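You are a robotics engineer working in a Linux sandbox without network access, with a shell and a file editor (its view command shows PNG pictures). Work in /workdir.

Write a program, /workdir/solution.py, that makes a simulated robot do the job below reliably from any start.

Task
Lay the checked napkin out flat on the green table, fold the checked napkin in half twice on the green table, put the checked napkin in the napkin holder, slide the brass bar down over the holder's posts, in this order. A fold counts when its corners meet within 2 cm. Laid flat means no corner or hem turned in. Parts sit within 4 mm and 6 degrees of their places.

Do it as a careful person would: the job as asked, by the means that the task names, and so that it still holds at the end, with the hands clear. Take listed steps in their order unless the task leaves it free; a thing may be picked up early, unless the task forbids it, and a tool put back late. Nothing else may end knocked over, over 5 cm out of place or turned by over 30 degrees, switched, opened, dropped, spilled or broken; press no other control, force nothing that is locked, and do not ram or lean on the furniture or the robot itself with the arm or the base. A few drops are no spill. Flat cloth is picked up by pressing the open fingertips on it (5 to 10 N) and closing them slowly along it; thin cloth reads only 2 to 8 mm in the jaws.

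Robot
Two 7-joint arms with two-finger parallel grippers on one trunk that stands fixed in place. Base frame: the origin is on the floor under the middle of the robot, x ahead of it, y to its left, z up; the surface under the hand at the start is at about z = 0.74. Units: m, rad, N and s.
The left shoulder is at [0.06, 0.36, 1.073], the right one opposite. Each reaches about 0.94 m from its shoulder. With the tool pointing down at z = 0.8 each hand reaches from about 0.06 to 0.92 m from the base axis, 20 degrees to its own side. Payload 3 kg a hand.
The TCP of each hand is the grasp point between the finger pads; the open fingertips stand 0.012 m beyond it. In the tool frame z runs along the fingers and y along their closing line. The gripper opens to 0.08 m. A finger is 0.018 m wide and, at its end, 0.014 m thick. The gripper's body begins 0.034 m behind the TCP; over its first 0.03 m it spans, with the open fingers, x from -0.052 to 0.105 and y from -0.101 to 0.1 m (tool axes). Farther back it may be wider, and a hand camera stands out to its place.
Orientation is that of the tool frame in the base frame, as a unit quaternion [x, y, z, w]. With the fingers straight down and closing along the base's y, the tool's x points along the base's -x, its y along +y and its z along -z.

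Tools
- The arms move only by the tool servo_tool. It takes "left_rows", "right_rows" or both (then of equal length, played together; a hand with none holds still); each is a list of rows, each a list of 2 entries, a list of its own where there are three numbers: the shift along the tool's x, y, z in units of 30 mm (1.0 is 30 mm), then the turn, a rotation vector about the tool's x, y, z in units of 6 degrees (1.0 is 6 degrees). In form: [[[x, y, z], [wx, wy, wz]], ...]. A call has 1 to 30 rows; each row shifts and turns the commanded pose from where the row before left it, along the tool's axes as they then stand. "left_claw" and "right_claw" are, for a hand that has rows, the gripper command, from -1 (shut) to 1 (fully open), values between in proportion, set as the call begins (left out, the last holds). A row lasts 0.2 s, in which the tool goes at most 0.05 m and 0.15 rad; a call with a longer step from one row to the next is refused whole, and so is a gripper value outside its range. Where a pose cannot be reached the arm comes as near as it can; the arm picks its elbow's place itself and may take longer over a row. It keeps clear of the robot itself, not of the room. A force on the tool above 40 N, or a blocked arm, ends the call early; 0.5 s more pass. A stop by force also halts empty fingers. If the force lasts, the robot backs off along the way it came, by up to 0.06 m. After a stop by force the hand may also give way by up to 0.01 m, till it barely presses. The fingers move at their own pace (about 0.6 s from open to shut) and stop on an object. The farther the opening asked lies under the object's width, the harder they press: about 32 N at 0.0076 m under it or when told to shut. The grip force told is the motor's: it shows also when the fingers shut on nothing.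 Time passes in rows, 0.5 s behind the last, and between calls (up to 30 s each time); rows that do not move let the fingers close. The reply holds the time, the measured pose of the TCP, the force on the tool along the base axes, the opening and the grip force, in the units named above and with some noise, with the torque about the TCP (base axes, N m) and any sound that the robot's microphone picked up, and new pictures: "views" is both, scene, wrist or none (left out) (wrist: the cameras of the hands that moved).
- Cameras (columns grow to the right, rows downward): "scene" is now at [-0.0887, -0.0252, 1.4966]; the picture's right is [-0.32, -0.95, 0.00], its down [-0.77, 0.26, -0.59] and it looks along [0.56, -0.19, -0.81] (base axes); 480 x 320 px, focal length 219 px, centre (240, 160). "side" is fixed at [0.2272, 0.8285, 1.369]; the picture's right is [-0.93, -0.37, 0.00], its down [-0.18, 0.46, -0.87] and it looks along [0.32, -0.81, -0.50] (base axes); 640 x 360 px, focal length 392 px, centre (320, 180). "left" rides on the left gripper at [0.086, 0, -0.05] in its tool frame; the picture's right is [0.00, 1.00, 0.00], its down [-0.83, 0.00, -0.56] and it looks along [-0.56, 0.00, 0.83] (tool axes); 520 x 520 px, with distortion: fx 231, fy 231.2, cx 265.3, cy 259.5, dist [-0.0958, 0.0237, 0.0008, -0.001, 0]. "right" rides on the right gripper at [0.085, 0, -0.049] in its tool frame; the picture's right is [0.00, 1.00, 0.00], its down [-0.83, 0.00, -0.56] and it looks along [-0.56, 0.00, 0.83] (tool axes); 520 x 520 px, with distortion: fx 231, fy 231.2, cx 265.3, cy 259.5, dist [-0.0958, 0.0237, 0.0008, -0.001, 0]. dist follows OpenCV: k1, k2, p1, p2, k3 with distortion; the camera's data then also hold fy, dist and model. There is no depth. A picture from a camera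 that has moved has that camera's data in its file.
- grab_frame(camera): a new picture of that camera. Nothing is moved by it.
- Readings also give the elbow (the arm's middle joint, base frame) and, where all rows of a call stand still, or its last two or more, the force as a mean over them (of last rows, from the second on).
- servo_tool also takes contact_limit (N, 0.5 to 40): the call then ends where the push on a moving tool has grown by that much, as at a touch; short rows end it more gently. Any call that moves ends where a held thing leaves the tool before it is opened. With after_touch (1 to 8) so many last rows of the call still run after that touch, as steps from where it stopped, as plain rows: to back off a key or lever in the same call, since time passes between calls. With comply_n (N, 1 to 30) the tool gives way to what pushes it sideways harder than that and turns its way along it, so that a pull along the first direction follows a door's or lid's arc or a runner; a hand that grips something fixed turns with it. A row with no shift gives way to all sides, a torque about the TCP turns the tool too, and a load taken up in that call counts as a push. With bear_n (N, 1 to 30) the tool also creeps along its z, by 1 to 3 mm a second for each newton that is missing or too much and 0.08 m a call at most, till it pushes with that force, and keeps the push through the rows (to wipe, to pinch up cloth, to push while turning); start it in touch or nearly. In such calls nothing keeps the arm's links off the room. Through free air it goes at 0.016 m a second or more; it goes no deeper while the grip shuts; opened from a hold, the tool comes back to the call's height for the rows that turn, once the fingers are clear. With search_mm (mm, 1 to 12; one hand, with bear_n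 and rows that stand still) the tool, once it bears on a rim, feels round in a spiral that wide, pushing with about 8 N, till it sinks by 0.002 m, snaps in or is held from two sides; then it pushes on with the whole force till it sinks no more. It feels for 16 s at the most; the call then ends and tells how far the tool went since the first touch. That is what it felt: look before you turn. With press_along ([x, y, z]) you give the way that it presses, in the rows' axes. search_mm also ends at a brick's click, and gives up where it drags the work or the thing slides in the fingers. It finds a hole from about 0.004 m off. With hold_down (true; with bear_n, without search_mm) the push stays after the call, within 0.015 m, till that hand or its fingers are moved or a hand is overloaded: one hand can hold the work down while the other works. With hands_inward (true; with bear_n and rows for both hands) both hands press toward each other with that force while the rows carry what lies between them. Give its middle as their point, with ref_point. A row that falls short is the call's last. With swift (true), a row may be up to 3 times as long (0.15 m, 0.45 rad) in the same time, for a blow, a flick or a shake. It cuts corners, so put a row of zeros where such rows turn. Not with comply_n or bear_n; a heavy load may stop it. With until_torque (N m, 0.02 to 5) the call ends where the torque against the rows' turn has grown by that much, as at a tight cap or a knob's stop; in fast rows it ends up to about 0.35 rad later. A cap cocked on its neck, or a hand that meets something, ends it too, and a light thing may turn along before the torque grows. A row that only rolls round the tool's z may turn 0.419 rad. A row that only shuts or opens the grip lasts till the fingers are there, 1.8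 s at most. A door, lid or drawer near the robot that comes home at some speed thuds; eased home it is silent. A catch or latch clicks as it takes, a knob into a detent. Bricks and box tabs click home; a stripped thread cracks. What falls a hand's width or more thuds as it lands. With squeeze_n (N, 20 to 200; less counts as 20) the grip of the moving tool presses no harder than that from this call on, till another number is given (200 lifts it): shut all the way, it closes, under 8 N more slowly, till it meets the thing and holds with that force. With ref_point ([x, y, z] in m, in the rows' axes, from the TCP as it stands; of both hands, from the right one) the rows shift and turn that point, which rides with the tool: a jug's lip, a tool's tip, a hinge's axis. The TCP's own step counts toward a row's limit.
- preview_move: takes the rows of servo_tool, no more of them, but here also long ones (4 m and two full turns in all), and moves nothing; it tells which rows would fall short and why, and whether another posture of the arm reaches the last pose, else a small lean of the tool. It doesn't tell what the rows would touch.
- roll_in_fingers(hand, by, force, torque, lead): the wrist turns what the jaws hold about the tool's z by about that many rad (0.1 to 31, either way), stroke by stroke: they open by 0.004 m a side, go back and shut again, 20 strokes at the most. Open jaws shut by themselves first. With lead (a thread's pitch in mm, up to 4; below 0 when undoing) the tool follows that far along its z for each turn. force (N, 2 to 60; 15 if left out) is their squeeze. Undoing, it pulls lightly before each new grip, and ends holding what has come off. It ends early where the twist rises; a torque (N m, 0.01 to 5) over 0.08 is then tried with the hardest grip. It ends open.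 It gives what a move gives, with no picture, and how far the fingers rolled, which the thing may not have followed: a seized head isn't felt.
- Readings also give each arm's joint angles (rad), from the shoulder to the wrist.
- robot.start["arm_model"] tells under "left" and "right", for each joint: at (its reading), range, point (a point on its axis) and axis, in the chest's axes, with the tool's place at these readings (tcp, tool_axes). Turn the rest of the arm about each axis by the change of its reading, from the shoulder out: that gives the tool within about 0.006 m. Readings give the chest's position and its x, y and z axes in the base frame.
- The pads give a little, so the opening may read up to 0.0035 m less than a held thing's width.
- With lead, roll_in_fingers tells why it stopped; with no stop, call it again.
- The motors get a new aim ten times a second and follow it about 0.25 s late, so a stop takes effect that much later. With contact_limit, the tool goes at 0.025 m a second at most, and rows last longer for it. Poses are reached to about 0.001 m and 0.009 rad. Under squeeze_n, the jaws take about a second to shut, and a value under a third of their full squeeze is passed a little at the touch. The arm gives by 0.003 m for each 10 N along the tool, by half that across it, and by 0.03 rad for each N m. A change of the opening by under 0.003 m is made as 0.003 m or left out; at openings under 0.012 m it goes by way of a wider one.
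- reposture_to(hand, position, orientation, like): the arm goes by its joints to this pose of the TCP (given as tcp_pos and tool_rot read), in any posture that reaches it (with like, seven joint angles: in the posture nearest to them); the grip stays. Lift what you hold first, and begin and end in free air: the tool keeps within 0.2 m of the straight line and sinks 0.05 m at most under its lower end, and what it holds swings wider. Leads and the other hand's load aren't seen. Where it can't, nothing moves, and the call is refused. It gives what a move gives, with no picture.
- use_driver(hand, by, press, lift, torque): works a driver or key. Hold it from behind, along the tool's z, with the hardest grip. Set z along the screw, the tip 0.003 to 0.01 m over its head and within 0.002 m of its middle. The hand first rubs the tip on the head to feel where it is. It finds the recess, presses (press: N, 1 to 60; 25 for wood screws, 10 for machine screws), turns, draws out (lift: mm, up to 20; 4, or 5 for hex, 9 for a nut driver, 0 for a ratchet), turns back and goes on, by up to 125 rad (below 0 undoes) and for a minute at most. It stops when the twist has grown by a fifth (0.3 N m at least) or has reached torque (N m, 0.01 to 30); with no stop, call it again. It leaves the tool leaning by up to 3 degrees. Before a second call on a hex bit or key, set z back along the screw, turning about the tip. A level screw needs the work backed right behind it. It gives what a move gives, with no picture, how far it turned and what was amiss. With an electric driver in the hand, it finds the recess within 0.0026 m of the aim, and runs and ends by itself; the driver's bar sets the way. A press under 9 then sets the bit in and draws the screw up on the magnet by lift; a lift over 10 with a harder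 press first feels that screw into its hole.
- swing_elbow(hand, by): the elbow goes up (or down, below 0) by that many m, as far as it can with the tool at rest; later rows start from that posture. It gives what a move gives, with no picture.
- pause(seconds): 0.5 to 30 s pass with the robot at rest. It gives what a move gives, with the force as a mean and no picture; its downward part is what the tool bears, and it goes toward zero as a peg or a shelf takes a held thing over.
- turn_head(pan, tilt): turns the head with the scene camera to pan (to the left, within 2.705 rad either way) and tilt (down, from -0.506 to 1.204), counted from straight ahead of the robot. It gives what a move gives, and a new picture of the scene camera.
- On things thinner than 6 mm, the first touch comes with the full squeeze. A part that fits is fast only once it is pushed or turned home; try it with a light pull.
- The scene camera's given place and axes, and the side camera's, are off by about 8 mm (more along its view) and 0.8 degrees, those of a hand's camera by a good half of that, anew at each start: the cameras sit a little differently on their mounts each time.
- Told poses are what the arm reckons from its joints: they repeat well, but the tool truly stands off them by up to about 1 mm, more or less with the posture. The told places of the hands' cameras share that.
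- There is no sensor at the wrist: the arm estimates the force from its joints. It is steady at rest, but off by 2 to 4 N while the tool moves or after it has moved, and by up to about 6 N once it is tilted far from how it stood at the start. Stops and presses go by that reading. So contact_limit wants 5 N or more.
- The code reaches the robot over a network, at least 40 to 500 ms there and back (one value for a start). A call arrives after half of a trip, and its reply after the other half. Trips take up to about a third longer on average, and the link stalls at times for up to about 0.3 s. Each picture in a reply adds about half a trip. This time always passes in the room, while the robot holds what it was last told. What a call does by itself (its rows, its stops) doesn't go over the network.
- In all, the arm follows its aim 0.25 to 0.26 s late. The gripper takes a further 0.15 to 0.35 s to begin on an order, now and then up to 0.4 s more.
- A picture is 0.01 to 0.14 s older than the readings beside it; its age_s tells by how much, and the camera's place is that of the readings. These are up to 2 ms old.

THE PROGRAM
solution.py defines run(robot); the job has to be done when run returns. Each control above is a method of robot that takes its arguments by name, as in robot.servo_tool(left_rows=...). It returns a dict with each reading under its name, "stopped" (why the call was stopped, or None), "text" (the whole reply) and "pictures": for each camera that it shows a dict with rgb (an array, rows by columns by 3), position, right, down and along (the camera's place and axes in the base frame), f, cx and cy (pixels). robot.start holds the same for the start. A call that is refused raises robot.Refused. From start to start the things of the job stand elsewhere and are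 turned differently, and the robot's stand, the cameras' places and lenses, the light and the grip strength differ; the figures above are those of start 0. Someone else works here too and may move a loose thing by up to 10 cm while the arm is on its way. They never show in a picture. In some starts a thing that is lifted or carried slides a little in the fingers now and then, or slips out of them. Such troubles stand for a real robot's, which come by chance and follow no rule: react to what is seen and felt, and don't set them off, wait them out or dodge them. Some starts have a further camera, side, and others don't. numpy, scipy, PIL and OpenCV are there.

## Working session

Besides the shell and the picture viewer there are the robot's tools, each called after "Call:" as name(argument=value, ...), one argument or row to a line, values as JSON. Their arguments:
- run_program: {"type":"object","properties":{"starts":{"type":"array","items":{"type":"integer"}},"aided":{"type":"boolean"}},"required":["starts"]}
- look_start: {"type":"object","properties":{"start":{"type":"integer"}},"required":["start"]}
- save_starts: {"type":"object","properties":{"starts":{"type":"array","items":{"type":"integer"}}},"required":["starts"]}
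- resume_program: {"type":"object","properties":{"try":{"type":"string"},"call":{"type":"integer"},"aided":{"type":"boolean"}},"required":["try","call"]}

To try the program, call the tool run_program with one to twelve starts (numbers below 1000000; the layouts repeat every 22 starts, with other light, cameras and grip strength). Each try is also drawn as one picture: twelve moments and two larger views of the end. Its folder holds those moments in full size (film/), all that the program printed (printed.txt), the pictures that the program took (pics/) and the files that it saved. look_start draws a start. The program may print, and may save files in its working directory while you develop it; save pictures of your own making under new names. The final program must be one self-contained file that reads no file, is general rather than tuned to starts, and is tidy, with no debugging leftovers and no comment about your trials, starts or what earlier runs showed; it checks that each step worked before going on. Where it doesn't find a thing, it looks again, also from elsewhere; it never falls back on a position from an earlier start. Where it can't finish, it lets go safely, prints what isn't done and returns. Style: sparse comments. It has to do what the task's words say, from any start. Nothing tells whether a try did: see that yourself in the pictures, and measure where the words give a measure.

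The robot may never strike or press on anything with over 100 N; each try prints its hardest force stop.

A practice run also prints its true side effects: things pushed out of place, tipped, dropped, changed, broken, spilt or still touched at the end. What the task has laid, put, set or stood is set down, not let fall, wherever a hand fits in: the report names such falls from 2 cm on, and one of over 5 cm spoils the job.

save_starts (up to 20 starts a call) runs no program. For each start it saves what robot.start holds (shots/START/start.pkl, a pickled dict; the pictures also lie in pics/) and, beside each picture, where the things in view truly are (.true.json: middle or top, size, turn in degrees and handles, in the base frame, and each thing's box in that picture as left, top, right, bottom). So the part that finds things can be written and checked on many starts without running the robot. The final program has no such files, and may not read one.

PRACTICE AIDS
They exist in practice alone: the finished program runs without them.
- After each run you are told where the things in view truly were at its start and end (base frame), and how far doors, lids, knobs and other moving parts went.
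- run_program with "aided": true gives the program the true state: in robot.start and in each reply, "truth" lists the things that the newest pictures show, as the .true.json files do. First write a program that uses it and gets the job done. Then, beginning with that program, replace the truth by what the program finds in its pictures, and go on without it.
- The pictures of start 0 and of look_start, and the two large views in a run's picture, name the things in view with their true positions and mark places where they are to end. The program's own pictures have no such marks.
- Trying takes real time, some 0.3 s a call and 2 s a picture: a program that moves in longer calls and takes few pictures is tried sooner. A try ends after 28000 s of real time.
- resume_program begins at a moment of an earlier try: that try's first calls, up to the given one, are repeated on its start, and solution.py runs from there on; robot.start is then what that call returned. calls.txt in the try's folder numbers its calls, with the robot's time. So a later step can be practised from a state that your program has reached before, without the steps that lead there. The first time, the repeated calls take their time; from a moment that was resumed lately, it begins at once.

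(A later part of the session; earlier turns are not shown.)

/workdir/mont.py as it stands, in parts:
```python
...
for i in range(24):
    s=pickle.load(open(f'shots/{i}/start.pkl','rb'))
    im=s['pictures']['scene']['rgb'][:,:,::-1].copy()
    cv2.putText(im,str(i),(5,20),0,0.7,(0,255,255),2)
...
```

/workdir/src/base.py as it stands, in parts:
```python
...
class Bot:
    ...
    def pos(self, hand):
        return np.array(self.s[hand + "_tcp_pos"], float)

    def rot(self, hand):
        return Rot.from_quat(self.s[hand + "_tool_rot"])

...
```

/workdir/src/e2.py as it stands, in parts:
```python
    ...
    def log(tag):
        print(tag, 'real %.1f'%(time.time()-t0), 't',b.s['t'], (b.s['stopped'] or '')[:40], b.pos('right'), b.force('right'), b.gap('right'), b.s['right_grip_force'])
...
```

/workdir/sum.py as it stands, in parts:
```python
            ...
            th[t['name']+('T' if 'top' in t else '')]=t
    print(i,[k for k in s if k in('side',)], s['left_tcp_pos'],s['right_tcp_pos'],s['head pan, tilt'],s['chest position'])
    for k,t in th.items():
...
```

View /workdir/v/a.png

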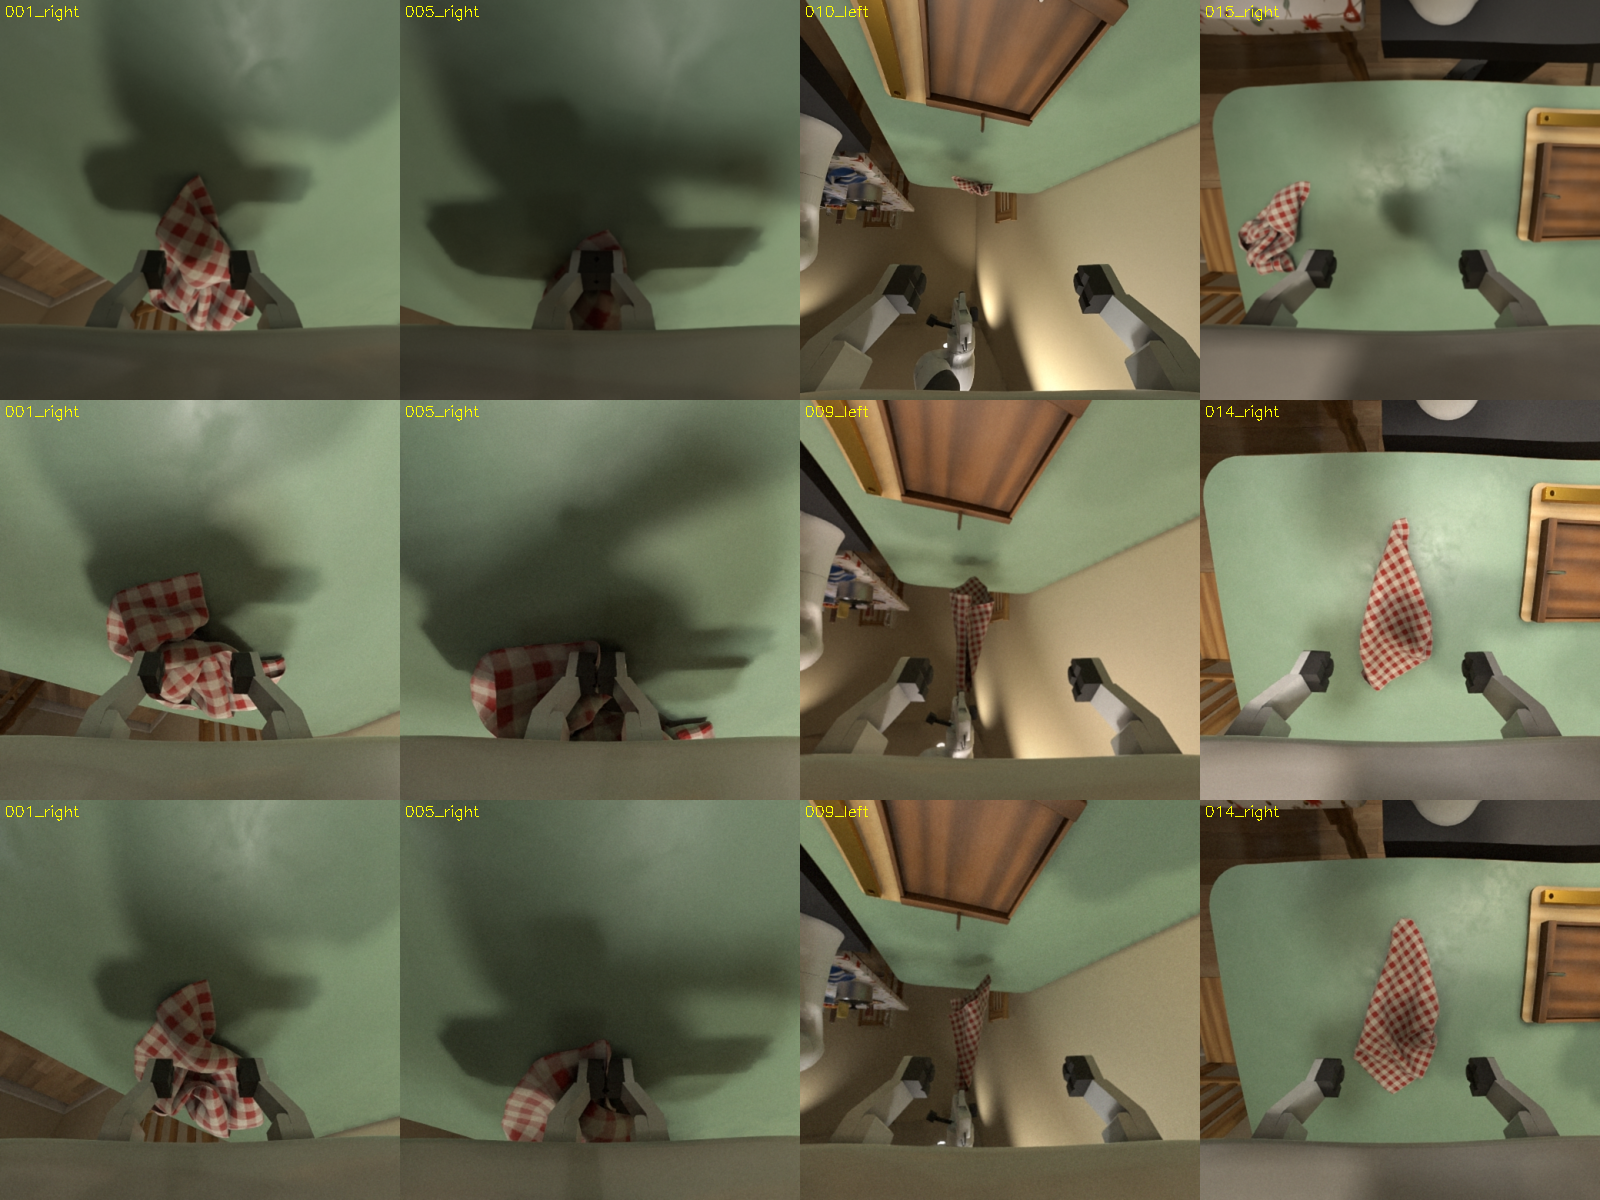

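```bash
cd /workdir; cat > t1.py <<'E'
import pickle,numpy as np,cv2
from scipy.spatial.transform import Rotation as Rot
np.set_printoptions(precision=4,suppress=True,linewidth=200)
ims=[]
for i in range(26):
    s=pickle.load(open(f'shots/{i}/start.pkl','rb'))
    o=[]
    for h in ('left','right'):
        p=s['pictures'][h]; R=Rot.from_quat(s[h+'_tool_rot'])
        o.append((R.inv().apply(p['position']-s[h+'_tcp_pos']),R.inv().apply(p['along']),p['f'],p['cx'],p['cy'],p['dist'][:2],p['rgb'].shape[:2],p.get('model')))
    if i<12: print(i,list(s['pictures']),*o[1])
    im=s['pictures']['right']['rgb'][:,:,::-1].copy(); cv2.putText(im,str(i),(5,30),0,1,(0,255,255),2)
    ims.append(cv2.resize(im,(260,260),interpolation=cv2.INTER_AREA))
cv2.imwrite('v/a.png',np.vstack([np.hstack(ims[r*6:r*6+6]) for r in range(4)]))
E
python3 t1.py
```

```text
0 ['scene', 'right', 'left', 'side'] [ 0.0863  0.0009 -0.0502] [-0.5633  0.0014  0.8264] 231.0 265.3 259.5 [-0.0958  0.0237] (520, 520) radial
1 ['scene', 'right', 'left', 'side'] [ 0.087  -0.0001 -0.0512] [-0.5613 -0.0004  0.8275] 231.0 265.3 259.5 [-0.0958  0.0237] (520, 520) radial
2 ['scene', 'right', 'left', 'side'] [ 0.0868  0.0012 -0.0516] [-0.562  -0.0007  0.8271] 231.0 265.3 259.5 [-0.0958  0.0237] (520, 520) radial
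3 ['scene', 'right', 'left', 'side'] [ 0.086  -0.0006 -0.0496] [-0.562  -0.0014  0.8272] 231.0 265.3 259.5 [-0.0958  0.0237] (520, 520) radial
4 ['scene', 'right', 'left', 'side'] [ 0.084  -0.0004 -0.0494] [-0.5622  0.0013  0.827 ] 231.0 265.3 259.5 [-0.0958  0.0237] (520, 520) radial
5 ['scene', 'right', 'left', 'side'] [ 0.0869  0.0005 -0.0515] [-0.5627  0.0001  0.8267] 231.0 265.3 259.5 [-0.0958  0.0237] (520, 520) radial
6 ['scene', 'right', 'left', 'side'] [ 0.087  -0.0004 -0.0515] [-0.5604 -0.0009  0.8282] 231.0 265.3 259.5 [-0.0958  0.0237] (520, 520) radial
7 ['scene', 'right', 'left', 'side'] [ 0.0874 -0.0009 -0.0517] [-0.5629  0.0007  0.8266] 231.0 265.3 259.5 [-0.0958  0.0237] (520, 520) radial
8 ['scene', 'right', 'left', 'side'] [ 0.0852 -0.0006 -0.0517] [-0.5616  0.0008  0.8273] 231.0 265.3 259.5 [-0.0958  0.0237] (520, 520) radial
9 ['scene', 'right', 'left', 'side'] [ 0.0864  0.0008 -0.051 ] [-0.5625 -0.0021  0.8269] 231.0 265.3 259.5 [-0.0958  0.0237] (520, 520) radial
10 ['scene', 'right', 'left', 'side'] [ 0.0869  0.0007 -0.0513] [-0.5615 -0.0017  0.8275] 231.0 265.3 259.5 [-0.0958  0.0237] (520, 520) radial
11 ['scene', 'right', 'left', 'side'] [ 0.0854  0.0003 -0.0514] [-0.5632 -0.0007  0.8264] 231.0 265.3 259.5 [-0.0958  0.0237] (520, 520) radial
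```

View /workdir/v/a.png

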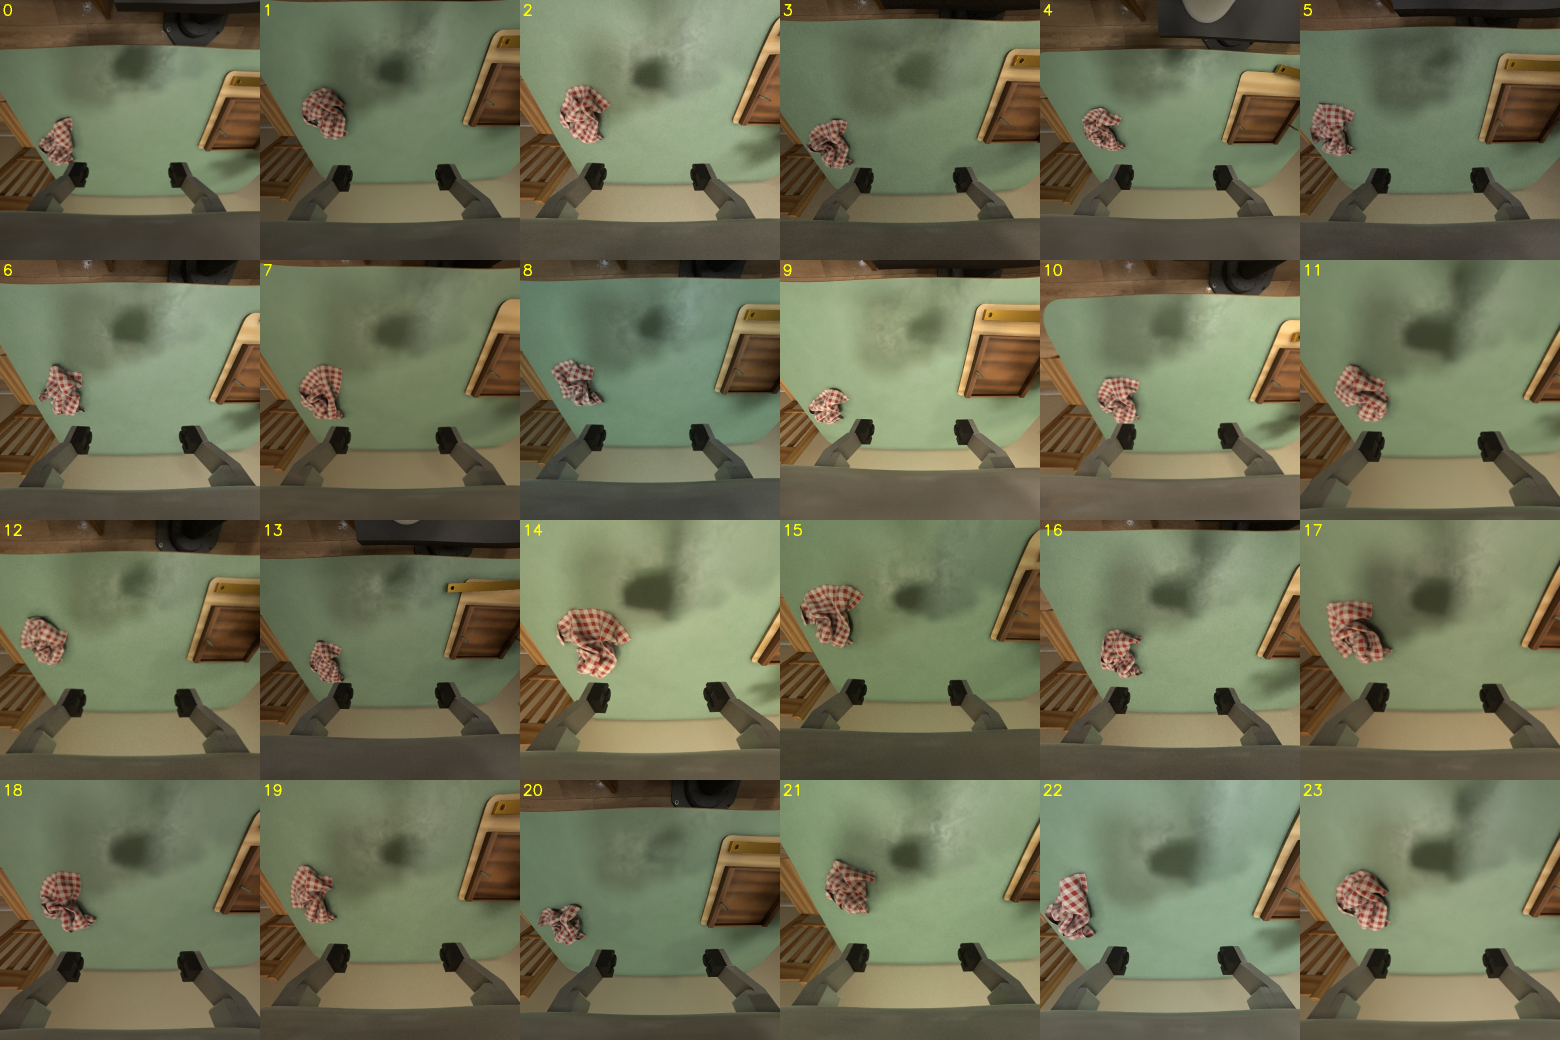

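```bash
cd /workdir; cat > src/vis.py <<'E'


class View:
    """A picture with its camera's place; 'blind' marks the pixels that the own gripper hides."""

    def __init__(self, pic, tcp=None, rot=None, gap=0.08):
        self.rgb = np.ascontiguousarray(pic["rgb"])
        self.p = np.array(pic["position"], float)
        self.R = Rot.from_matrix(np.array([pic["right"], pic["down"], pic["along"]], float).T).as_matrix()
        self.K = np.array([[pic["f"], 0, pic["cx"]], [0, pic.get("fy", pic["f"]), pic["cy"]], [0, 0, 1.0]])
        self.dist = np.array(pic.get("dist", np.zeros(5)), float)
        self.blind = np.zeros(self.rgb.shape[:2], np.uint8)
        if tcp is not None:
            g = gap / 2
            parts = [[(x, s * y, z) for x in (-0.016, 0.016) for y, z in shape] for s in (-1, 1) for shape in (
                [(g - 0.008, 0.018), (g + 0.02, 0.018), (g - 0.008, -0.02), (g + 0.028, -0.02)],
                [(g - 0.002, -0.01), (g + 0.026, -0.005), (g + 0.005, -0.05), (g + 0.05, -0.05)])]
            for part in parts:
                uv = self.project(tcp + rot.apply(part))[0]
                cv2.fillConvexPoly(self.blind, cv2.convexHull(uv.round().astype(np.int32)), 1)
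            self.blind[int(self.project(tcp + rot.apply([0.02, 0, -0.025]))[0][1]):] = 1

    def project(self, points):
        c = (np.asarray(points) - self.p) @ self.R
        z = np.maximum(c[..., 2], 1e-4)
        x, y = c[..., 0] / z, c[..., 1] / z
        r2 = np.minimum(x * x + y * y, 4.0)
        k1, k2, p1, p2, k3 = self.dist
        k = 1 + r2 * (k1 + r2 * (k2 + r2 * k3))
        u = x * k + 2 * p1 * x * y + p2 * (r2 + 2 * x * x)
        v = y * k + 2 * p2 * x * y + p1 * (r2 + 2 * y * y)
        uv = np.stack([self.K[0, 0] * u + self.K[0, 2], self.K[1, 1] * v + self.K[1, 2]], -1)
        return np.clip(uv, -2000, 2000), (c[..., 2] > 0.005) & (r2 < 4.0)

    def rays(self, uv):
        xy = cv2.undistortPointsIter(np.reshape(uv, (-1, 1, 2)).astype(float), self.K, self.dist, None, None,
                                     (cv2.TERM_CRITERIA_COUNT, 20, 0))[:, 0]
        d = np.c_[xy, np.ones(len(xy))] @ self.R.T
        return d / np.linalg.norm(d, axis=1, keepdims=True)

    def sample(self, points):
        uv, ahead = self.project(points)
        uv = uv.astype(np.float32)
        rgb = cv2.remap(self.rgb.astype(np.float32), uv, None, cv2.INTER_LINEAR)
        blind = cv2.remap(self.blind, uv, None, cv2.INTER_NEAREST, borderMode=cv2.BORDER_CONSTANT, borderValue=1)
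        return rgb, ahead & (blind == 0)


class Grid:
    """A level raster; rows run along x and columns along y."""

    def __init__(self, centre, size, res):
        self.res = res
        self.shape = tuple(int(s / res) for s in np.broadcast_to(size, 2))
        self.origin = np.array(centre[:2], float) - res * (np.array(self.shape) - 1) / 2
        self.xy = self.origin + res * np.stack(np.indices(self.shape), -1)

    def at(self, z):
        return np.dstack([self.xy, np.full(self.shape, z)])

    def world(self, col_row):
        return self.origin + self.res * np.asarray(col_row, float)[..., ::-1]

    def pixel(self, xy):
        return ((np.asarray(xy)[..., :2] - self.origin) / self.res)[..., ::-1]
E
cat > dev.py <<'E'
import json,pickle,glob,os,sys
import numpy as np,cv2
from scipy.spatial.transform import Rotation as Rot
np.set_printoptions(precision=4,suppress=True,linewidth=200)
def src(*names):
    return '\n'.join(open(f'/workdir/src/{n}.py').read() for n in names)
def loadpic(f):
    f=f[:-4] if f.endswith('.png') else f
    p=json.load(open(f+'.json')); p['rgb']=cv2.imread(f+'.png')[:,:,::-1].copy(); return p
CAMR=np.array([[0,1,0],[-.827,0,-.562],[-.562,0,.827]]).T
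def toolof(p):
    R=Rot.from_matrix(np.array([p['right'],p['down'],p['along']]).T@CAMR.T)
    return np.array(p['position'])-R.apply([.086,0,-.0505]),R
def save(name,ims,cols=4,size=None):
    ims=[np.clip(i,0,255).astype(np.uint8) for i in ims]
    ims=[np.dstack([i]*3) if i.ndim==2 else i for i in ims]
    if size: ims=[cv2.resize(i,None,fx=size/max(i.shape[:2]),fy=size/max(i.shape[:2]),interpolation=cv2.INTER_AREA) for i in ims]
    H=max(i.shape[0] for i in ims);W=max(i.shape[1] for i in ims)
    ims=[cv2.copyMakeBorder(i,0,H-i.shape[0],0,W-i.shape[1],cv2.BORDER_CONSTANT) for i in ims]
    while len(ims)%cols: ims.append(ims[0]*0)
    cv2.imwrite(f'/workdir/v/{name}.png',np.vstack([np.hstack(ims[r:r+cols]) for r in range(0,len(ims),cols)])[:,:,::-1])
E
cat > t2.py <<'E'
from dev import *
exec(src('base','vis'))
ims=[]
for f,g in [('runs/004_start2/pics/014_right',.08),('runs/004_start0/pics/005_right',0),('runs/004_start3/pics/001_right',.04),('shots/8/pics/000_right',.08)]:
    p=loadpic(f); v=View(p,*toolof(p),g)
    im=v.rgb.copy(); im[v.blind>0]=im[v.blind>0]*0.7+np.array([0,0,70]); ims.append(im)
    c=cv2.GaussianBlur(v.rgb.astype(np.float32),(0,0),0.8)+3
    ims.append(128+400*np.log(c[...,0]/c[...,1]))
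    ims.append(128+400*np.log(c[...,2]/c[...,1]))
save('a',ims,6,260)
E
python3 t2.py
```

```text
(no output)
```

View /workdir/v/a.png

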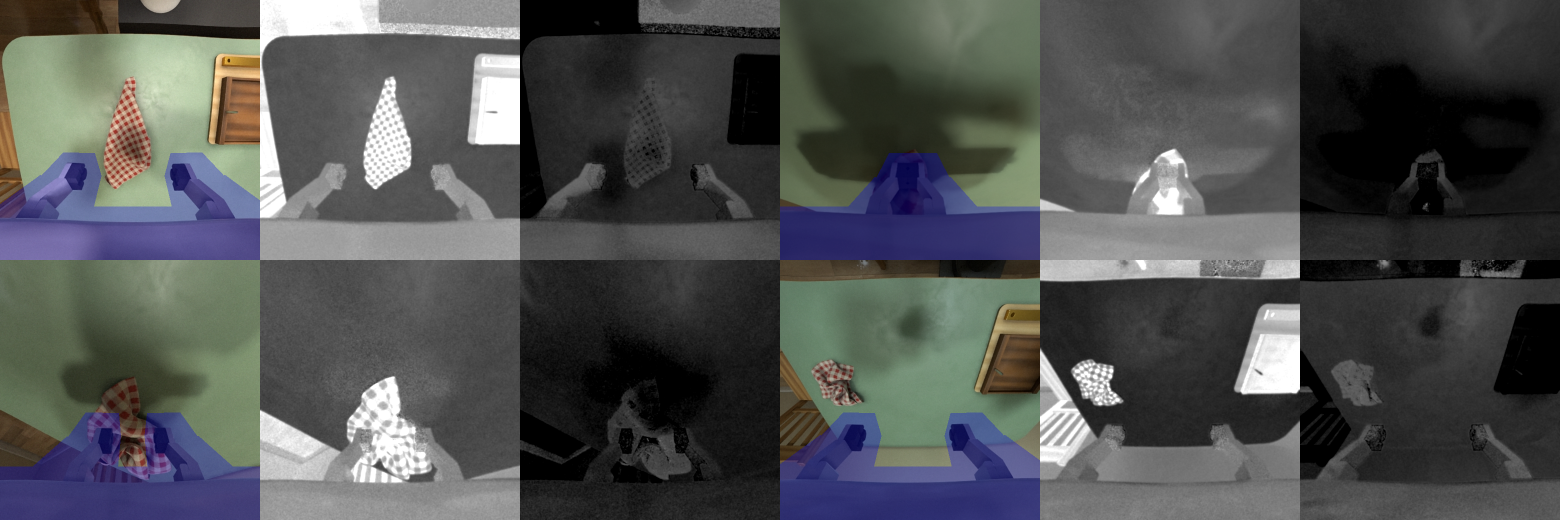

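```bash
cd /workdir; cat >> src/vis.py <<'E'


def disc(radius):
    return cv2.getStructuringElement(cv2.MORPH_ELLIPSE, (2 * int(radius) + 1,) * 2)


def grow(mask, radius):
    return cv2.dilate(mask.astype(np.uint8), disc(radius)) > 0


def shrink(mask, radius):
    return cv2.erode(mask.astype(np.uint8), disc(radius)) > 0


def hues(rgb):
    rgb = np.asarray(rgb, np.float32) + 3
    return np.log(rgb[..., 0] / rgb[..., 1]), np.log(rgb[..., 2] / rgb[..., 1])


def table_hue(view):
    red, blue = hues(cv2.blur(view.rgb, (5, 5)))
    green = (red < -0.06) & (blue < -0.02) & (view.blind == 0) & (view.rgb[..., 1] > 30)
    if green.sum() < 500:
        return -0.18, -0.25
    return np.median(red[green]), np.median(blue[green])


def cloth_mask(view, grid, z):
    """The napkin's silhouette on a level raster, and the cells of the raster that the view covers."""
    rgb, seen = view.sample(grid.at(z))
    red0, blue0 = table_hue(view)
    red, blue = hues(cv2.GaussianBlur(rgb, (0, 0), 0.0008 / grid.res))
    red, blue = red - red0, blue - blue0
    checks = seen & (red > 0.65) & (blue > 0.1 - 0.2 * red) & (rgb[..., 0] > 30)
    checks = grow(shrink(checks, 0.002 / grid.res + 0.5), 0.002 / grid.res + 0.5)
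    wood = cv2.blur(blue, (5, 5)) < -0.12 - 0.1 * red
    near = grow(checks, 0.03 / grid.res)
    body = shrink(grow(checks, 0.02 / grid.res), 0.02 / grid.res)
    mask = seen & near & (red > 0.14) & (body | ~wood)
    mask = grow(shrink(mask, 1), 1)
    labels, n = ndimage.label(mask)
    if not (checks & mask).any():
        return np.zeros_like(mask), seen
    best = np.argmax(np.bincount(labels[checks & mask]))
    return ndimage.binary_fill_holes(labels == best), seen
E
cat > t2.py <<'E'
from dev import *
exec(src('base','vis'))
ims=[]
for i in range(24):
    p=loadpic(f'shots/{i}/pics/000_right'); v=View(p,*toolof(p),.08)
    g=Grid((.57,-.55),(.5,.9),.002)
    m,seen=cloth_mask(v,g,.75)
    rgb,_=v.sample(g.at(.75))
    r0,b0=table_hue(v); r,b=hues(rgb); r-=r0;b-=b0
    w=(g.xy[...,1]>-.2)&(r>.25)&seen
    if i<10: print(i,round(r0,2),round(b0,2),'cloth r',np.percentile(r[m],[3,20,50,90]).round(2),'b red',np.percentile(b[m&(r>.65)],[3,50,97]).round(2),'b wh',np.percentile(b[m&(r<.4)],[3,50,97]).round(2),'wood',w.any() and (np.percentile(r[w],[10,50,97]).round(2),np.percentile(b[w],[10,50,97]).round(2)))
    im=rgb.astype(np.uint8).copy(); cv2.drawContours(im,cv2.findContours(m.astype(np.uint8),0,1)[0],-1,(0,0,255),1); ims.append(im[:,:260])
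save('a',ims,6)
E
python3 t2.py
```

```text
0 -0.13 -0.26 cloth r [0.21 0.28 0.37 0.66] b red [-0.    0.07  0.1 ] b wh [0.02 0.1  0.12] wood (array([0.31, 0.44, 0.56]), array([-0.47, -0.19, -0.1 ]))
1 -0.14 -0.25 cloth r [0.2  0.28 0.39 0.79] b red [-0.09  0.04  0.09] b wh [-0.03  0.09  0.12] wood (array([0.46, 0.51, 0.61]), array([-0.52, -0.24, -0.12]))
2 -0.1 -0.22 cloth r [0.2  0.26 0.36 0.73] b red [-0.11  0.03  0.08] b wh [-0.03  0.08  0.1 ] wood (array([0.29, 0.45, 0.57]), array([-0.46, -0.2 , -0.1 ]))
3 -0.13 -0.26 cloth r [0.2  0.28 0.38 0.72] b red [-0.27  0.06  0.15] b wh [0.   0.11 0.14] wood (array([0.32, 0.48, 0.6 ]), array([-0.49, -0.21, -0.1 ]))
4 -0.14 -0.25 cloth r [0.19 0.28 0.38 0.7 ] b red [-0.06  0.06  0.11] b wh [-0.    0.1   0.13] wood (array([0.42, 0.51, 0.61]), array([-0.44, -0.22, -0.11]))
5 -0.14 -0.22 cloth r [0.2  0.28 0.38 0.71] b red [-0.04  0.07  0.13] b wh [-0.02  0.1   0.13] wood (array([0.44, 0.5 , 0.61]), array([-0.42, -0.22, -0.1 ]))
6 -0.12 -0.22 cloth r [0.19 0.25 0.35 0.73] b red [-0.03  0.06  0.1 ] b wh [-0.01  0.09  0.11] wood (array([0.29, 0.35, 0.56]), array([-0.45, -0.2 , -0.1 ]))
7 -0.1 -0.29 cloth r [0.21 0.29 0.39 0.76] b red [-0.16  0.04  0.09] b wh [0.   0.1  0.13] wood (array([0.32, 0.47, 0.59]), array([-0.53, -0.22, -0.11]))
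8 -0.21 -0.2 cloth r [0.19 0.27 0.36 0.68] b red [-0.17  0.07  0.12] b wh [-0.    0.1   0.12] wood (array([0.31, 0.43, 0.55]), array([-0.46, -0.18, -0.1 ]))
9 -0.1 -0.27 cloth r [0.19 0.25 0.35 0.63] b red [-0.04  0.04  0.08] b wh [-0.03  0.1   0.12] wood (array([0.33, 0.47, 0.55]), array([-0.38, -0.19, -0.08]))
```

View /workdir/v/a.png

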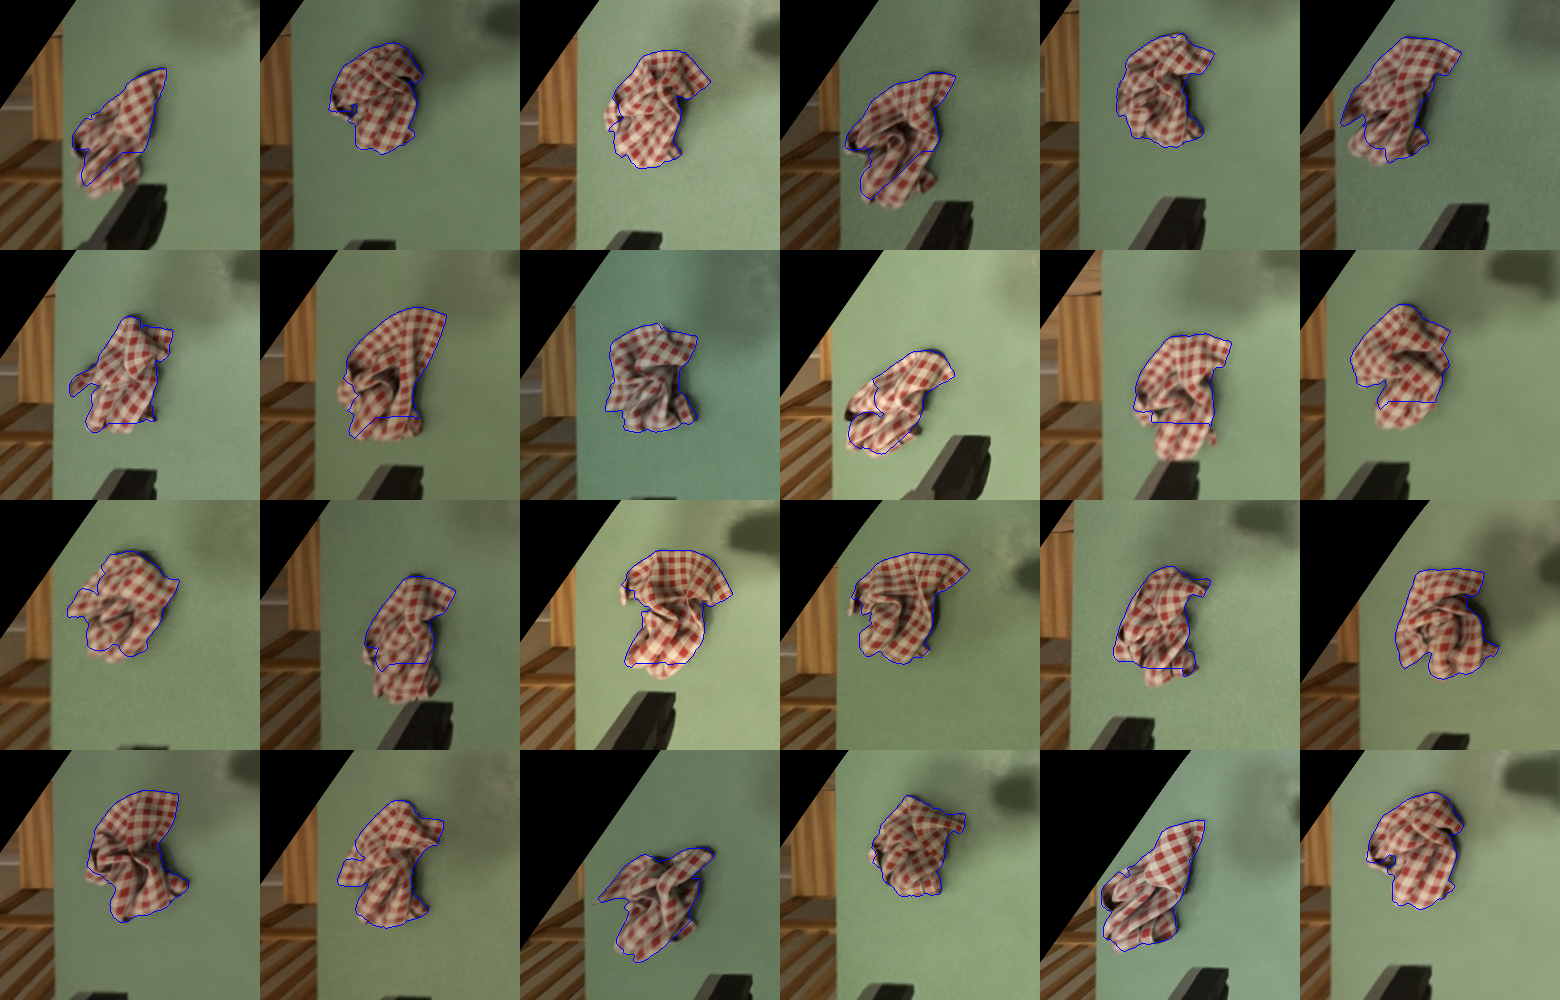

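```bash
cd /workdir; cat > src/base.py <<'E'
import numpy as np
import cv2
from scipy import ndimage, optimize
from scipy.spatial.transform import Rotation as Rot

HANDS = ("left", "right")
SHOULDER = {"left": np.array([0.06, 0.36]), "right": np.array([0.06, -0.36])}
WRIST_MIDDLE = {"left": -45.0, "right": 45.0}
DOWN = Rot.from_quat([0, 1, 0, 0])
UP = np.array([0, 0, 1.0])


def unit(v):
    return np.asarray(v, float) / max(np.linalg.norm(v), 1e-9)


def norm(v):
    return float(np.linalg.norm(v))


def heading(v):
    return float(np.degrees(np.arctan2(v[1], v[0])))


def towards(degrees):
    return np.array([np.cos(np.radians(degrees)), np.sin(np.radians(degrees))])


def wrap(degrees, period=360):
    return (degrees + period / 2) % period - period / 2


def xyz(xy, z):
    return np.array([xy[0], xy[1], z], float)


def tool(yaw=0.0, lean=(0, 0)):
    """Fingers down and turned by yaw, then their tips leant along the level vector lean (degrees)."""
    return Rot.from_rotvec([lean[1], -lean[0], 0], degrees=True) * Rot.from_euler("z", yaw, degrees=True) * DOWN


def yaw_lean(rot):
    z = rot.apply(UP)
    lean = unit(z[:2]) * np.degrees(np.arccos(np.clip(-z[2], -1, 1)))
    upright = Rot.from_rotvec([-lean[1], lean[0], 0], degrees=True) * rot
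    return heading(-upright.apply([1, 0, 0])), lean


def wrist_yaw(hand, xy, yaw):
    """The value of yaw, modulo 360, that lies within the last joint's travel at this place."""
    middle = heading(xy[:2] - SHOULDER[hand]) + WRIST_MIDDLE[hand]
    return middle + wrap(yaw - middle)


class Bot:
    def __init__(self, robot):
        self.robot = robot
        self.s = dict(robot.start)

    def call(self, name, **args):
        reply = getattr(self.robot, name)(**args)
        self.s.update(reply)
        return reply

    def pos(self, hand):
        return np.array(self.s[hand + "_tcp_pos"], float)

    def rot(self, hand):
        return Rot.from_quat(self.s[hand + "_tool_rot"])

    def gap(self, hand):
        return self.s[hand + "_finger_gap"]

    def force(self, hand):
        return np.array(self.s[hand + "_contact_force"], float)

    def rows(self, hand, poses):
        p, r = self.pos(hand), self.rot(hand)
        rows = []
        for q, s in poses:
            shift, turn = r.inv().apply(q - p), (r.inv() * s).as_rotvec()
            shift, turn = shift * min(1, 0.0495 / max(norm(shift), 1e-9)), turn * min(1, 0.148 / max(norm(turn), 1e-9))
            rows.append([(shift / 0.03).tolist(), (turn / np.radians(6)).tolist()])
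            p, r = p + r.apply(shift), r * Rot.from_rotvec(turn)
        return rows

    def move(self, goals, step=0.045, turn=8.0, **args):
        """Takes each hand through its list of (position, rotation); None keeps what was before."""
        legs = {}
        for hand, way in goals.items():
            p, r = self.pos(hand), self.rot(hand)
            legs[hand] = []
            for q, s in way if isinstance(way, list) else [way]:
                q, s = p if q is None else np.array(q, float), r if s is None else s
                (yaw0, lean0), (yaw1, lean1) = yaw_lean(r), yaw_lean(s)
                spin = wrap(yaw1 - yaw0)
                if abs(spin) > 30:
                    spin = wrist_yaw(hand, q, yaw1) - wrist_yaw(hand, p, yaw0)
                legs[hand].append((np.r_[p, yaw0, lean0], np.r_[q - p, spin, lean1 - lean0]))
                p, r = q, s
        paths = {hand: [] for hand in goals}
        for leg in zip(*legs.values()):
            n = int(np.ceil(max(max(norm(d[:3]) / step, norm(d[3:]) / turn, 1) for _, d in leg)))
            for hand, (a, d) in zip(goals, leg):
                paths[hand] += [(v[:3], tool(v[3], v[4:])) for v in a + np.outer(np.arange(1, n + 1) / n, d)]
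        for i in range(0, len(paths[hand]), 30):
            reply = self.call("servo_tool", **{h + "_rows": self.rows(h, p[i:i + 30]) for h, p in paths.items()}, **args)
            if reply["stopped"]:
                break
        return reply

    def still(self, hands, n=1, **args):
        return self.call("servo_tool", **{h + "_rows": [[[0, 0, 0], [0, 0, 0]]] * n for h in hands}, **args)

    def view(self, camera):
        pic = self.call("grab_frame", camera=camera)["pictures"][camera]
        if camera in HANDS:
            return View(pic, self.pos(camera), self.rot(camera), self.gap(camera))
        return View(pic)


def claws(hands, opening):
    return {hand + "_claw": float(np.clip(opening / 0.04 - 1, -1, 1)) for hand in hands}
E
cat > src/xlib.py <<'E'

import time
np.set_printoptions(precision=3,suppress=True,linewidth=200)
T0=time.time()
LOG=open('log.txt','w')
ZT=0.74
def log(*a):
    print(*a,file=LOG,flush=True)
def thing(b,name):
    l=[t for t in b.s.get('truth',[]) if t['name']==name]
    return l[0] if l else None
def st(b,tag):
    log(tag,'real %.0f t %.1f'%(time.time()-T0,b.s['t']),(b.s['stopped'] or '')[:90],*[f"| {h[0]} {b.pos(h)} F{b.force(h)} g{b.gap(h)} {b.s[h+'_grip_force']}" for h in HANDS])
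def corners(b):
    n=thing(b,'checked napkin'); 
    if n: log('     K',n['own_corners'],n['lies_open'],'top',n['top_z'],{k:v for k,v in n.items() if k not in('name','centre','corners','top_z','own_corners','lies_open','box')})
    return n and np.array(n['own_corners'])
def grip_rot(hand,xy,az,prefer=None):
    r=xy[:2]-SHOULDER[hand]
    prefer=prefer if prefer is not None else heading(r)+(-150 if hand=='left' else 20)
    yaw=prefer+wrap(az-90-prefer,180)
    ax=towards(yaw); ax=ax*np.sign(ax@r)
    t=np.clip((norm(r)-0.74)*330,0,30) if norm(r)>0.5 else -np.clip((0.36-norm(r))*300,0,20)
    return tool(yaw,ax*t)
def tipz(rot):
    t=np.radians(norm(yaw_lean(rot)[1])); return 0.012*np.cos(t)+0.009*np.sin(t)
def above(xy,rot,h):
    z=rot.apply(UP); 
    return xyz(xy,ZT)-z*(tipz(rot)+h)/-z[2]
def pinch(b,g,opening=0.04,press=7,h=0.06):
    b.move({k:[(xyz(b.pos(k),max(b.pos(k)[2],ZT+0.12)),None),(above(p,r,h+0.04),r),(above(p,r,0.008),r)] for k,(p,r) in g.items()},**claws(g,opening)); st(b,'over')
    b.still(g,3,bear_n=press); st(b,'bear')
    b.still(g,1,bear_n=press,**claws(g,0)); st(b,'shut')
def release(b,hands,opening=0.04):
    b.still(hands,1,**claws(hands,opening)); st(b,'open')
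    b.move({h:[(b.pos(h)+UP*0.02,None),(b.pos(h)+UP*0.12,None)] for h in hands}); 
def survey(b,xy,h=0.36,hand='right'):
    b.move({hand:(xyz(xy,ZT+h)+[0.0,0,0],tool(0,(-18,0)))},**claws([hand],0.08))
    v=b.view(hand); g=Grid(xy,(0.7,0.8),0.002); m,seen=cloth_mask(v,g,ZT+0.002)
    c=max(cv2.findContours(m.astype(np.uint8),0,1)[0],key=len)[:,0]
    return g.world(c),corners(b)
E
cat > src/e3.py <<'E'
def run(robot):
    b = Bot(robot)
    K=corners(b); c=np.array(thing(b,'checked napkin')['centre'])
    board=np.array(thing(b,'slim maple board')['centre'])
    far_left=board[:2]+[0.14,-0.15-0.055]
    u=towards(20); w=towards(-70)
    near_left=far_left-0.33*u
    ia=3
    d=unit((c-K[ia])[:2]); p=K[ia][:2]+0.025*d
    park=(xyz((0.42,0.0),1.0),tool(-200))
    b.move({'left':park})
    pinch(b,{'right':(p,grip_rot('right',p,heading(d)))},0.04)
    A=near_left+[0.05,0.04]
    b.move({'right':[(xyz(p,0.9),None),(xyz((0.55,-0.7),1.22),grip_rot('right',A,90)),(xyz((0.5,-0.65),1.1),None),(xyz(A+[0.05,-0.15],0.82),None),(xyz(A,0.765),None)]}); st(b,'kite')
    release(b,['right'])
    C,K=survey(b,A+[0.08,-0.2])
    a=K[ia][:2]; c=C.mean(0); d=unit(c-a)
    side=np.array([d[1],-d[0]])
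    dist=np.linalg.norm(C-a,axis=1)
    sc=(C-a)@side-10*np.maximum(dist-0.33,0)-10*np.maximum(0.27-dist,0)
    q=C[np.argmax(sc)]; e=unit(q-a); n=np.array([-e[1],e[0]])
    q=q+0.012*n-0.015*e; p=a+0.025*d
    log('p,q',p,q)
    pinch(b,{'left':(p,grip_rot('left',p,heading(n))),'right':(q,grip_rot('right',q,heading(n)))})
    def lay(span,end):
        rl=tool(-250); rr=grip_rot('right',np.array([0.5,-0.6]),20)
        way={'left':[(b.pos('left')+UP*0.2,None)],'right':[(b.pos('right')+UP*0.2,None)]}
        for s,z in [(0.33,1.15),(0.33,1.07),(0.12,0.83),(0.04,0.78),(0.0,end)]:
            l=near_left+0.02*w+s*u
            way['left'].append((xyz(l,z),grip_rot('left',l,20))); way['right'].append((xyz(l+span*w,z),rr))
        b.move({h:v[:2] for h,v in way.items()}); st(b,'hang'); b.view('scene'); corners(b)
        b.move({h:v[2:] for h,v in way.items()},step=0.035); st(b,'laid')
    lay(norm(q-p),0.762)
    release(b,['right'])
    C,K=survey(b,near_left+0.16*u+0.18*w)
    i=max([(ia+1)%4,(ia+3)%4],key=lambda i:K[i][:2]@u)
    dd=K[i][:2]; e=unit(dd-K[ia][:2]); n=np.array([e[1],-e[0]])
    q=dd-0.02*e+0.02*n
    pinch(b,{'right':(q,grip_rot('right',q,heading(n)))})
    lay(norm(q-b.pos('left')[:2]),0.757)
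    release(b,HANDS)
    b.move({'left':park})
    C,K=survey(b,near_left+0.16*u+0.16*w)
    print(thing(b,'checked napkin')['lies_open'])
E
cat src/base.py src/vis.py src/xlib.py src/e3.py > solution.py
```

```text
(no output)
```

Call:
run_program(
  starts=[2,3,5,7,14,18],
  aided=true,
)

```text
start 2: the program ran to its end; ended at 69 s after 30 calls; force stops 2, the hardest at 52 N; side effects: none; picture: runs/005_start2/film.png
truly, at the start (base frame, m): checked napkin middle [0.547, -0.731, 0.76], its own corners [[0.65, -0.701, 0.741], [0.567, -0.777, 0.741], [0.573, -0.781, 0.778], [0.492, -0.62, 0.741]], 26% lying open; green table top [0.596, -0.3, 0.74], turned -90.0 degrees; napkin holder top [0.442, -0.02, 0.756], turned -90.0 degrees; brass bar middle [0.277, -0.02, 0.757], turned -90.0 degrees; napkin holder middle [0.442, -0.02, 0.784], turned -90.0 degrees; slim maple board middle [0.405, -0.02, 0.745], turned -90.0 degrees
truly, at the end (base frame, m): checked napkin middle [0.491, -0.707, 0.75], its own corners [[0.431, -0.729, 0.781], [0.618, -0.719, 0.758], [0.632, -0.676, 0.741], [0.568, -0.71, 0.751]], 30% lying open; green table top [0.596, -0.3, 0.74], turned -90.0 degrees; napkin holder top [0.442, -0.02, 0.756], turned -90.0 degrees; brass bar middle [0.277, -0.02, 0.757], turned -90.0 degrees; napkin holder middle [0.442, -0.02, 0.784], turned -90.0 degrees; slim maple board middle [0.405, -0.02, 0.745], turned -90.0 degrees
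0.3

start 3: the program ran to its end; ended at 64 s after 30 calls; force stops 0; side effects: none; picture: runs/005_start3/film.png
truly, at the start (base frame, m): checked napkin middle [0.598, -0.76, 0.76], its own corners [[0.698, -0.708, 0.741], [0.639, -0.82, 0.741], [0.624, -0.823, 0.756], [0.471, -0.656, 0.741]], 29% lying open; green table top [0.596, -0.3, 0.74], turned -90.0 degrees; napkin holder top [0.442, -0.02, 0.756], turned -90.0 degrees; brass bar middle [0.277, -0.02, 0.757], turned -90.0 degrees; napkin holder middle [0.442, -0.02, 0.784], turned -90.0 degrees; slim maple board middle [0.405, -0.02, 0.745], turned -90.0 degrees
truly, at the end (base frame, m): checked napkin middle [0.374, -0.369, 0.753], its own corners [[0.369, -0.424, 0.742], [0.472, -0.437, 0.768], [0.512, -0.383, 0.748], [0.285, -0.273, 0.741]], 32% lying open; green table top [0.596, -0.3, 0.74], turned -90.0 degrees; napkin holder top [0.442, -0.02, 0.756], turned -90.0 degrees; brass bar middle [0.277, -0.02, 0.757], turned -90.0 degrees; slim maple board middle [0.405, -0.02, 0.745], turned -90.0 degrees; napkin holder middle [0.442, -0.02, 0.784], turned -90.0 degrees
0.32

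start 5: the program ran to its end; ended at 70 s after 30 calls; force stops 0; side effects: none; picture: runs/005_start5/film.png
truly, at the start (base frame, m): checked napkin middle [0.522, -0.798, 0.762], its own corners [[0.618, -0.765, 0.741], [0.561, -0.866, 0.741], [0.542, -0.876, 0.783], [0.425, -0.684, 0.741]], 27% lying open; green table top [0.596, -0.35, 0.74], turned -90.0 degrees; napkin holder top [0.442, -0.07, 0.756], turned -90.0 degrees; brass bar middle [0.277, -0.07, 0.757], turned -90.0 degrees; napkin holder middle [0.442, -0.07, 0.784], turned -90.0 degrees; slim maple board middle [0.405, -0.07, 0.745], turned -90.0 degrees
truly, at the end (base frame, m): checked napkin middle [0.389, -0.479, 0.744], its own corners [[0.462, -0.476, 0.741], [0.599, -0.517, 0.742], [0.349, -0.664, 0.745], [0.217, -0.489, 0.747]], 61% lying open; green table top [0.596, -0.35, 0.74], turned -90.0 degrees; napkin holder top [0.442, -0.07, 0.756], turned -90.0 degrees; brass bar middle [0.277, -0.07, 0.757], turned -90.0 degrees; napkin holder middle [0.442, -0.07, 0.784], turned -90.0 degrees; slim maple board middle [0.405, -0.07, 0.745], turned -90.0 degrees
0.61

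start 7: the program ran to its end; ended at 66 s after 30 calls; force stops 2, the hardest at 47 N; side effects: none; picture: runs/005_start7/film.png
truly, at the start (base frame, m): checked napkin middle [0.591, -0.734, 0.761], its own corners [[0.691, -0.693, 0.741], [0.62, -0.771, 0.74], [0.615, -0.762, 0.786], [0.457, -0.628, 0.741]], 29% lying open; green table top [0.596, -0.3, 0.74], turned -90.0 degrees; napkin holder top [0.442, -0.02, 0.756], turned -90.0 degrees; brass bar middle [0.267, 0.074, 0.757], turned -103.0 degrees; napkin holder middle [0.442, -0.02, 0.784], turned -90.0 degrees; slim maple board middle [0.405, -0.02, 0.745], turned -90.0 degrees
truly, at the end (base frame, m): checked napkin middle [0.485, -0.743, 0.754], its own corners [[0.474, -0.799, 0.774], [0.575, -0.774, 0.74], [0.558, -0.655, 0.763], [0.556, -0.665, 0.748]], 26% lying open; green table top [0.596, -0.3, 0.74], turned -90.0 degrees; napkin holder top [0.442, -0.02, 0.756], turned -90.0 degrees; brass bar middle [0.267, 0.074, 0.757], turned -103.0 degrees; napkin holder middle [0.442, -0.02, 0.784], turned -90.0 degrees; slim maple board middle [0.405, -0.02, 0.745], turned -90.0 degrees
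0.26

start 14: the program ran to its end; ended at 68 s after 30 calls; force stops 1, the hardest at 40 N; side effects: none; picture: runs/005_start14/film.png
truly, at the start (base frame, m): checked napkin middle [0.552, -0.694, 0.764], its own corners [[0.648, -0.698, 0.741], [0.555, -0.765, 0.742], [0.533, -0.778, 0.76], [0.522, -0.577, 0.741]], 29% lying open; green table top [0.646, -0.3, 0.74], turned -90.0 degrees; napkin holder top [0.492, -0.02, 0.756], turned -90.0 degrees; brass bar middle [0.322, 0.056, 0.757], turned -104.0 degrees; napkin holder middle [0.492, -0.02, 0.784], turned -90.0 degrees; slim maple board middle [0.455, -0.02, 0.745], turned -90.0 degrees
truly, at the end (base frame, m): checked napkin middle [0.351, -0.372, 0.756], its own corners [[0.351, -0.308, 0.743], [0.524, -0.305, 0.743], [0.465, -0.339, 0.743], [0.252, -0.34, 0.702]], 32% lying open; green table top [0.646, -0.3, 0.74], turned -90.0 degrees; napkin holder top [0.492, -0.02, 0.756], turned -90.0 degrees; brass bar middle [0.322, 0.056, 0.757], turned -104.0 degrees; slim maple board middle [0.455, -0.02, 0.745], turned -90.0 degrees; napkin holder middle [0.492, -0.02, 0.784], turned -90.0 degrees
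0.32

start 18: the program ran to its end; ended at 76 s after 30 calls; force stops 0; side effects: none; picture: runs/005_start18/film.png
truly, at the start (base frame, m): checked napkin middle [0.545, -0.715, 0.764], its own corners [[0.604, -0.633, 0.741], [0.605, -0.749, 0.742], [0.565, -0.757, 0.748], [0.413, -0.642, 0.741]], 27% lying open; green table top [0.596, -0.3, 0.74], turned -90.0 degrees; napkin holder top [0.442, -0.02, 0.756], turned -90.0 degrees; brass bar middle [0.277, -0.02, 0.757], turned -90.0 degrees; napkin holder middle [0.442, -0.02, 0.784], turned -90.0 degrees; slim maple board middle [0.405, -0.02, 0.745], turned -90.0 degrees
truly, at the end (base frame, m): checked napkin middle [0.371, -0.451, 0.744], its own corners [[0.437, -0.521, 0.742], [0.469, -0.619, 0.741], [0.514, -0.321, 0.749], [0.257, -0.281, 0.743]], 65% lying open; green table top [0.596, -0.3, 0.74], turned -90.0 degrees; napkin holder top [0.442, -0.02, 0.756], turned -90.0 degrees; brass bar middle [0.277, -0.02, 0.757], turned -90.0 degrees; slim maple board middle [0.405, -0.02, 0.745], turned -90.0 degrees; napkin holder middle [0.442, -0.02, 0.784], turned -90.0 degrees
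0.65
```

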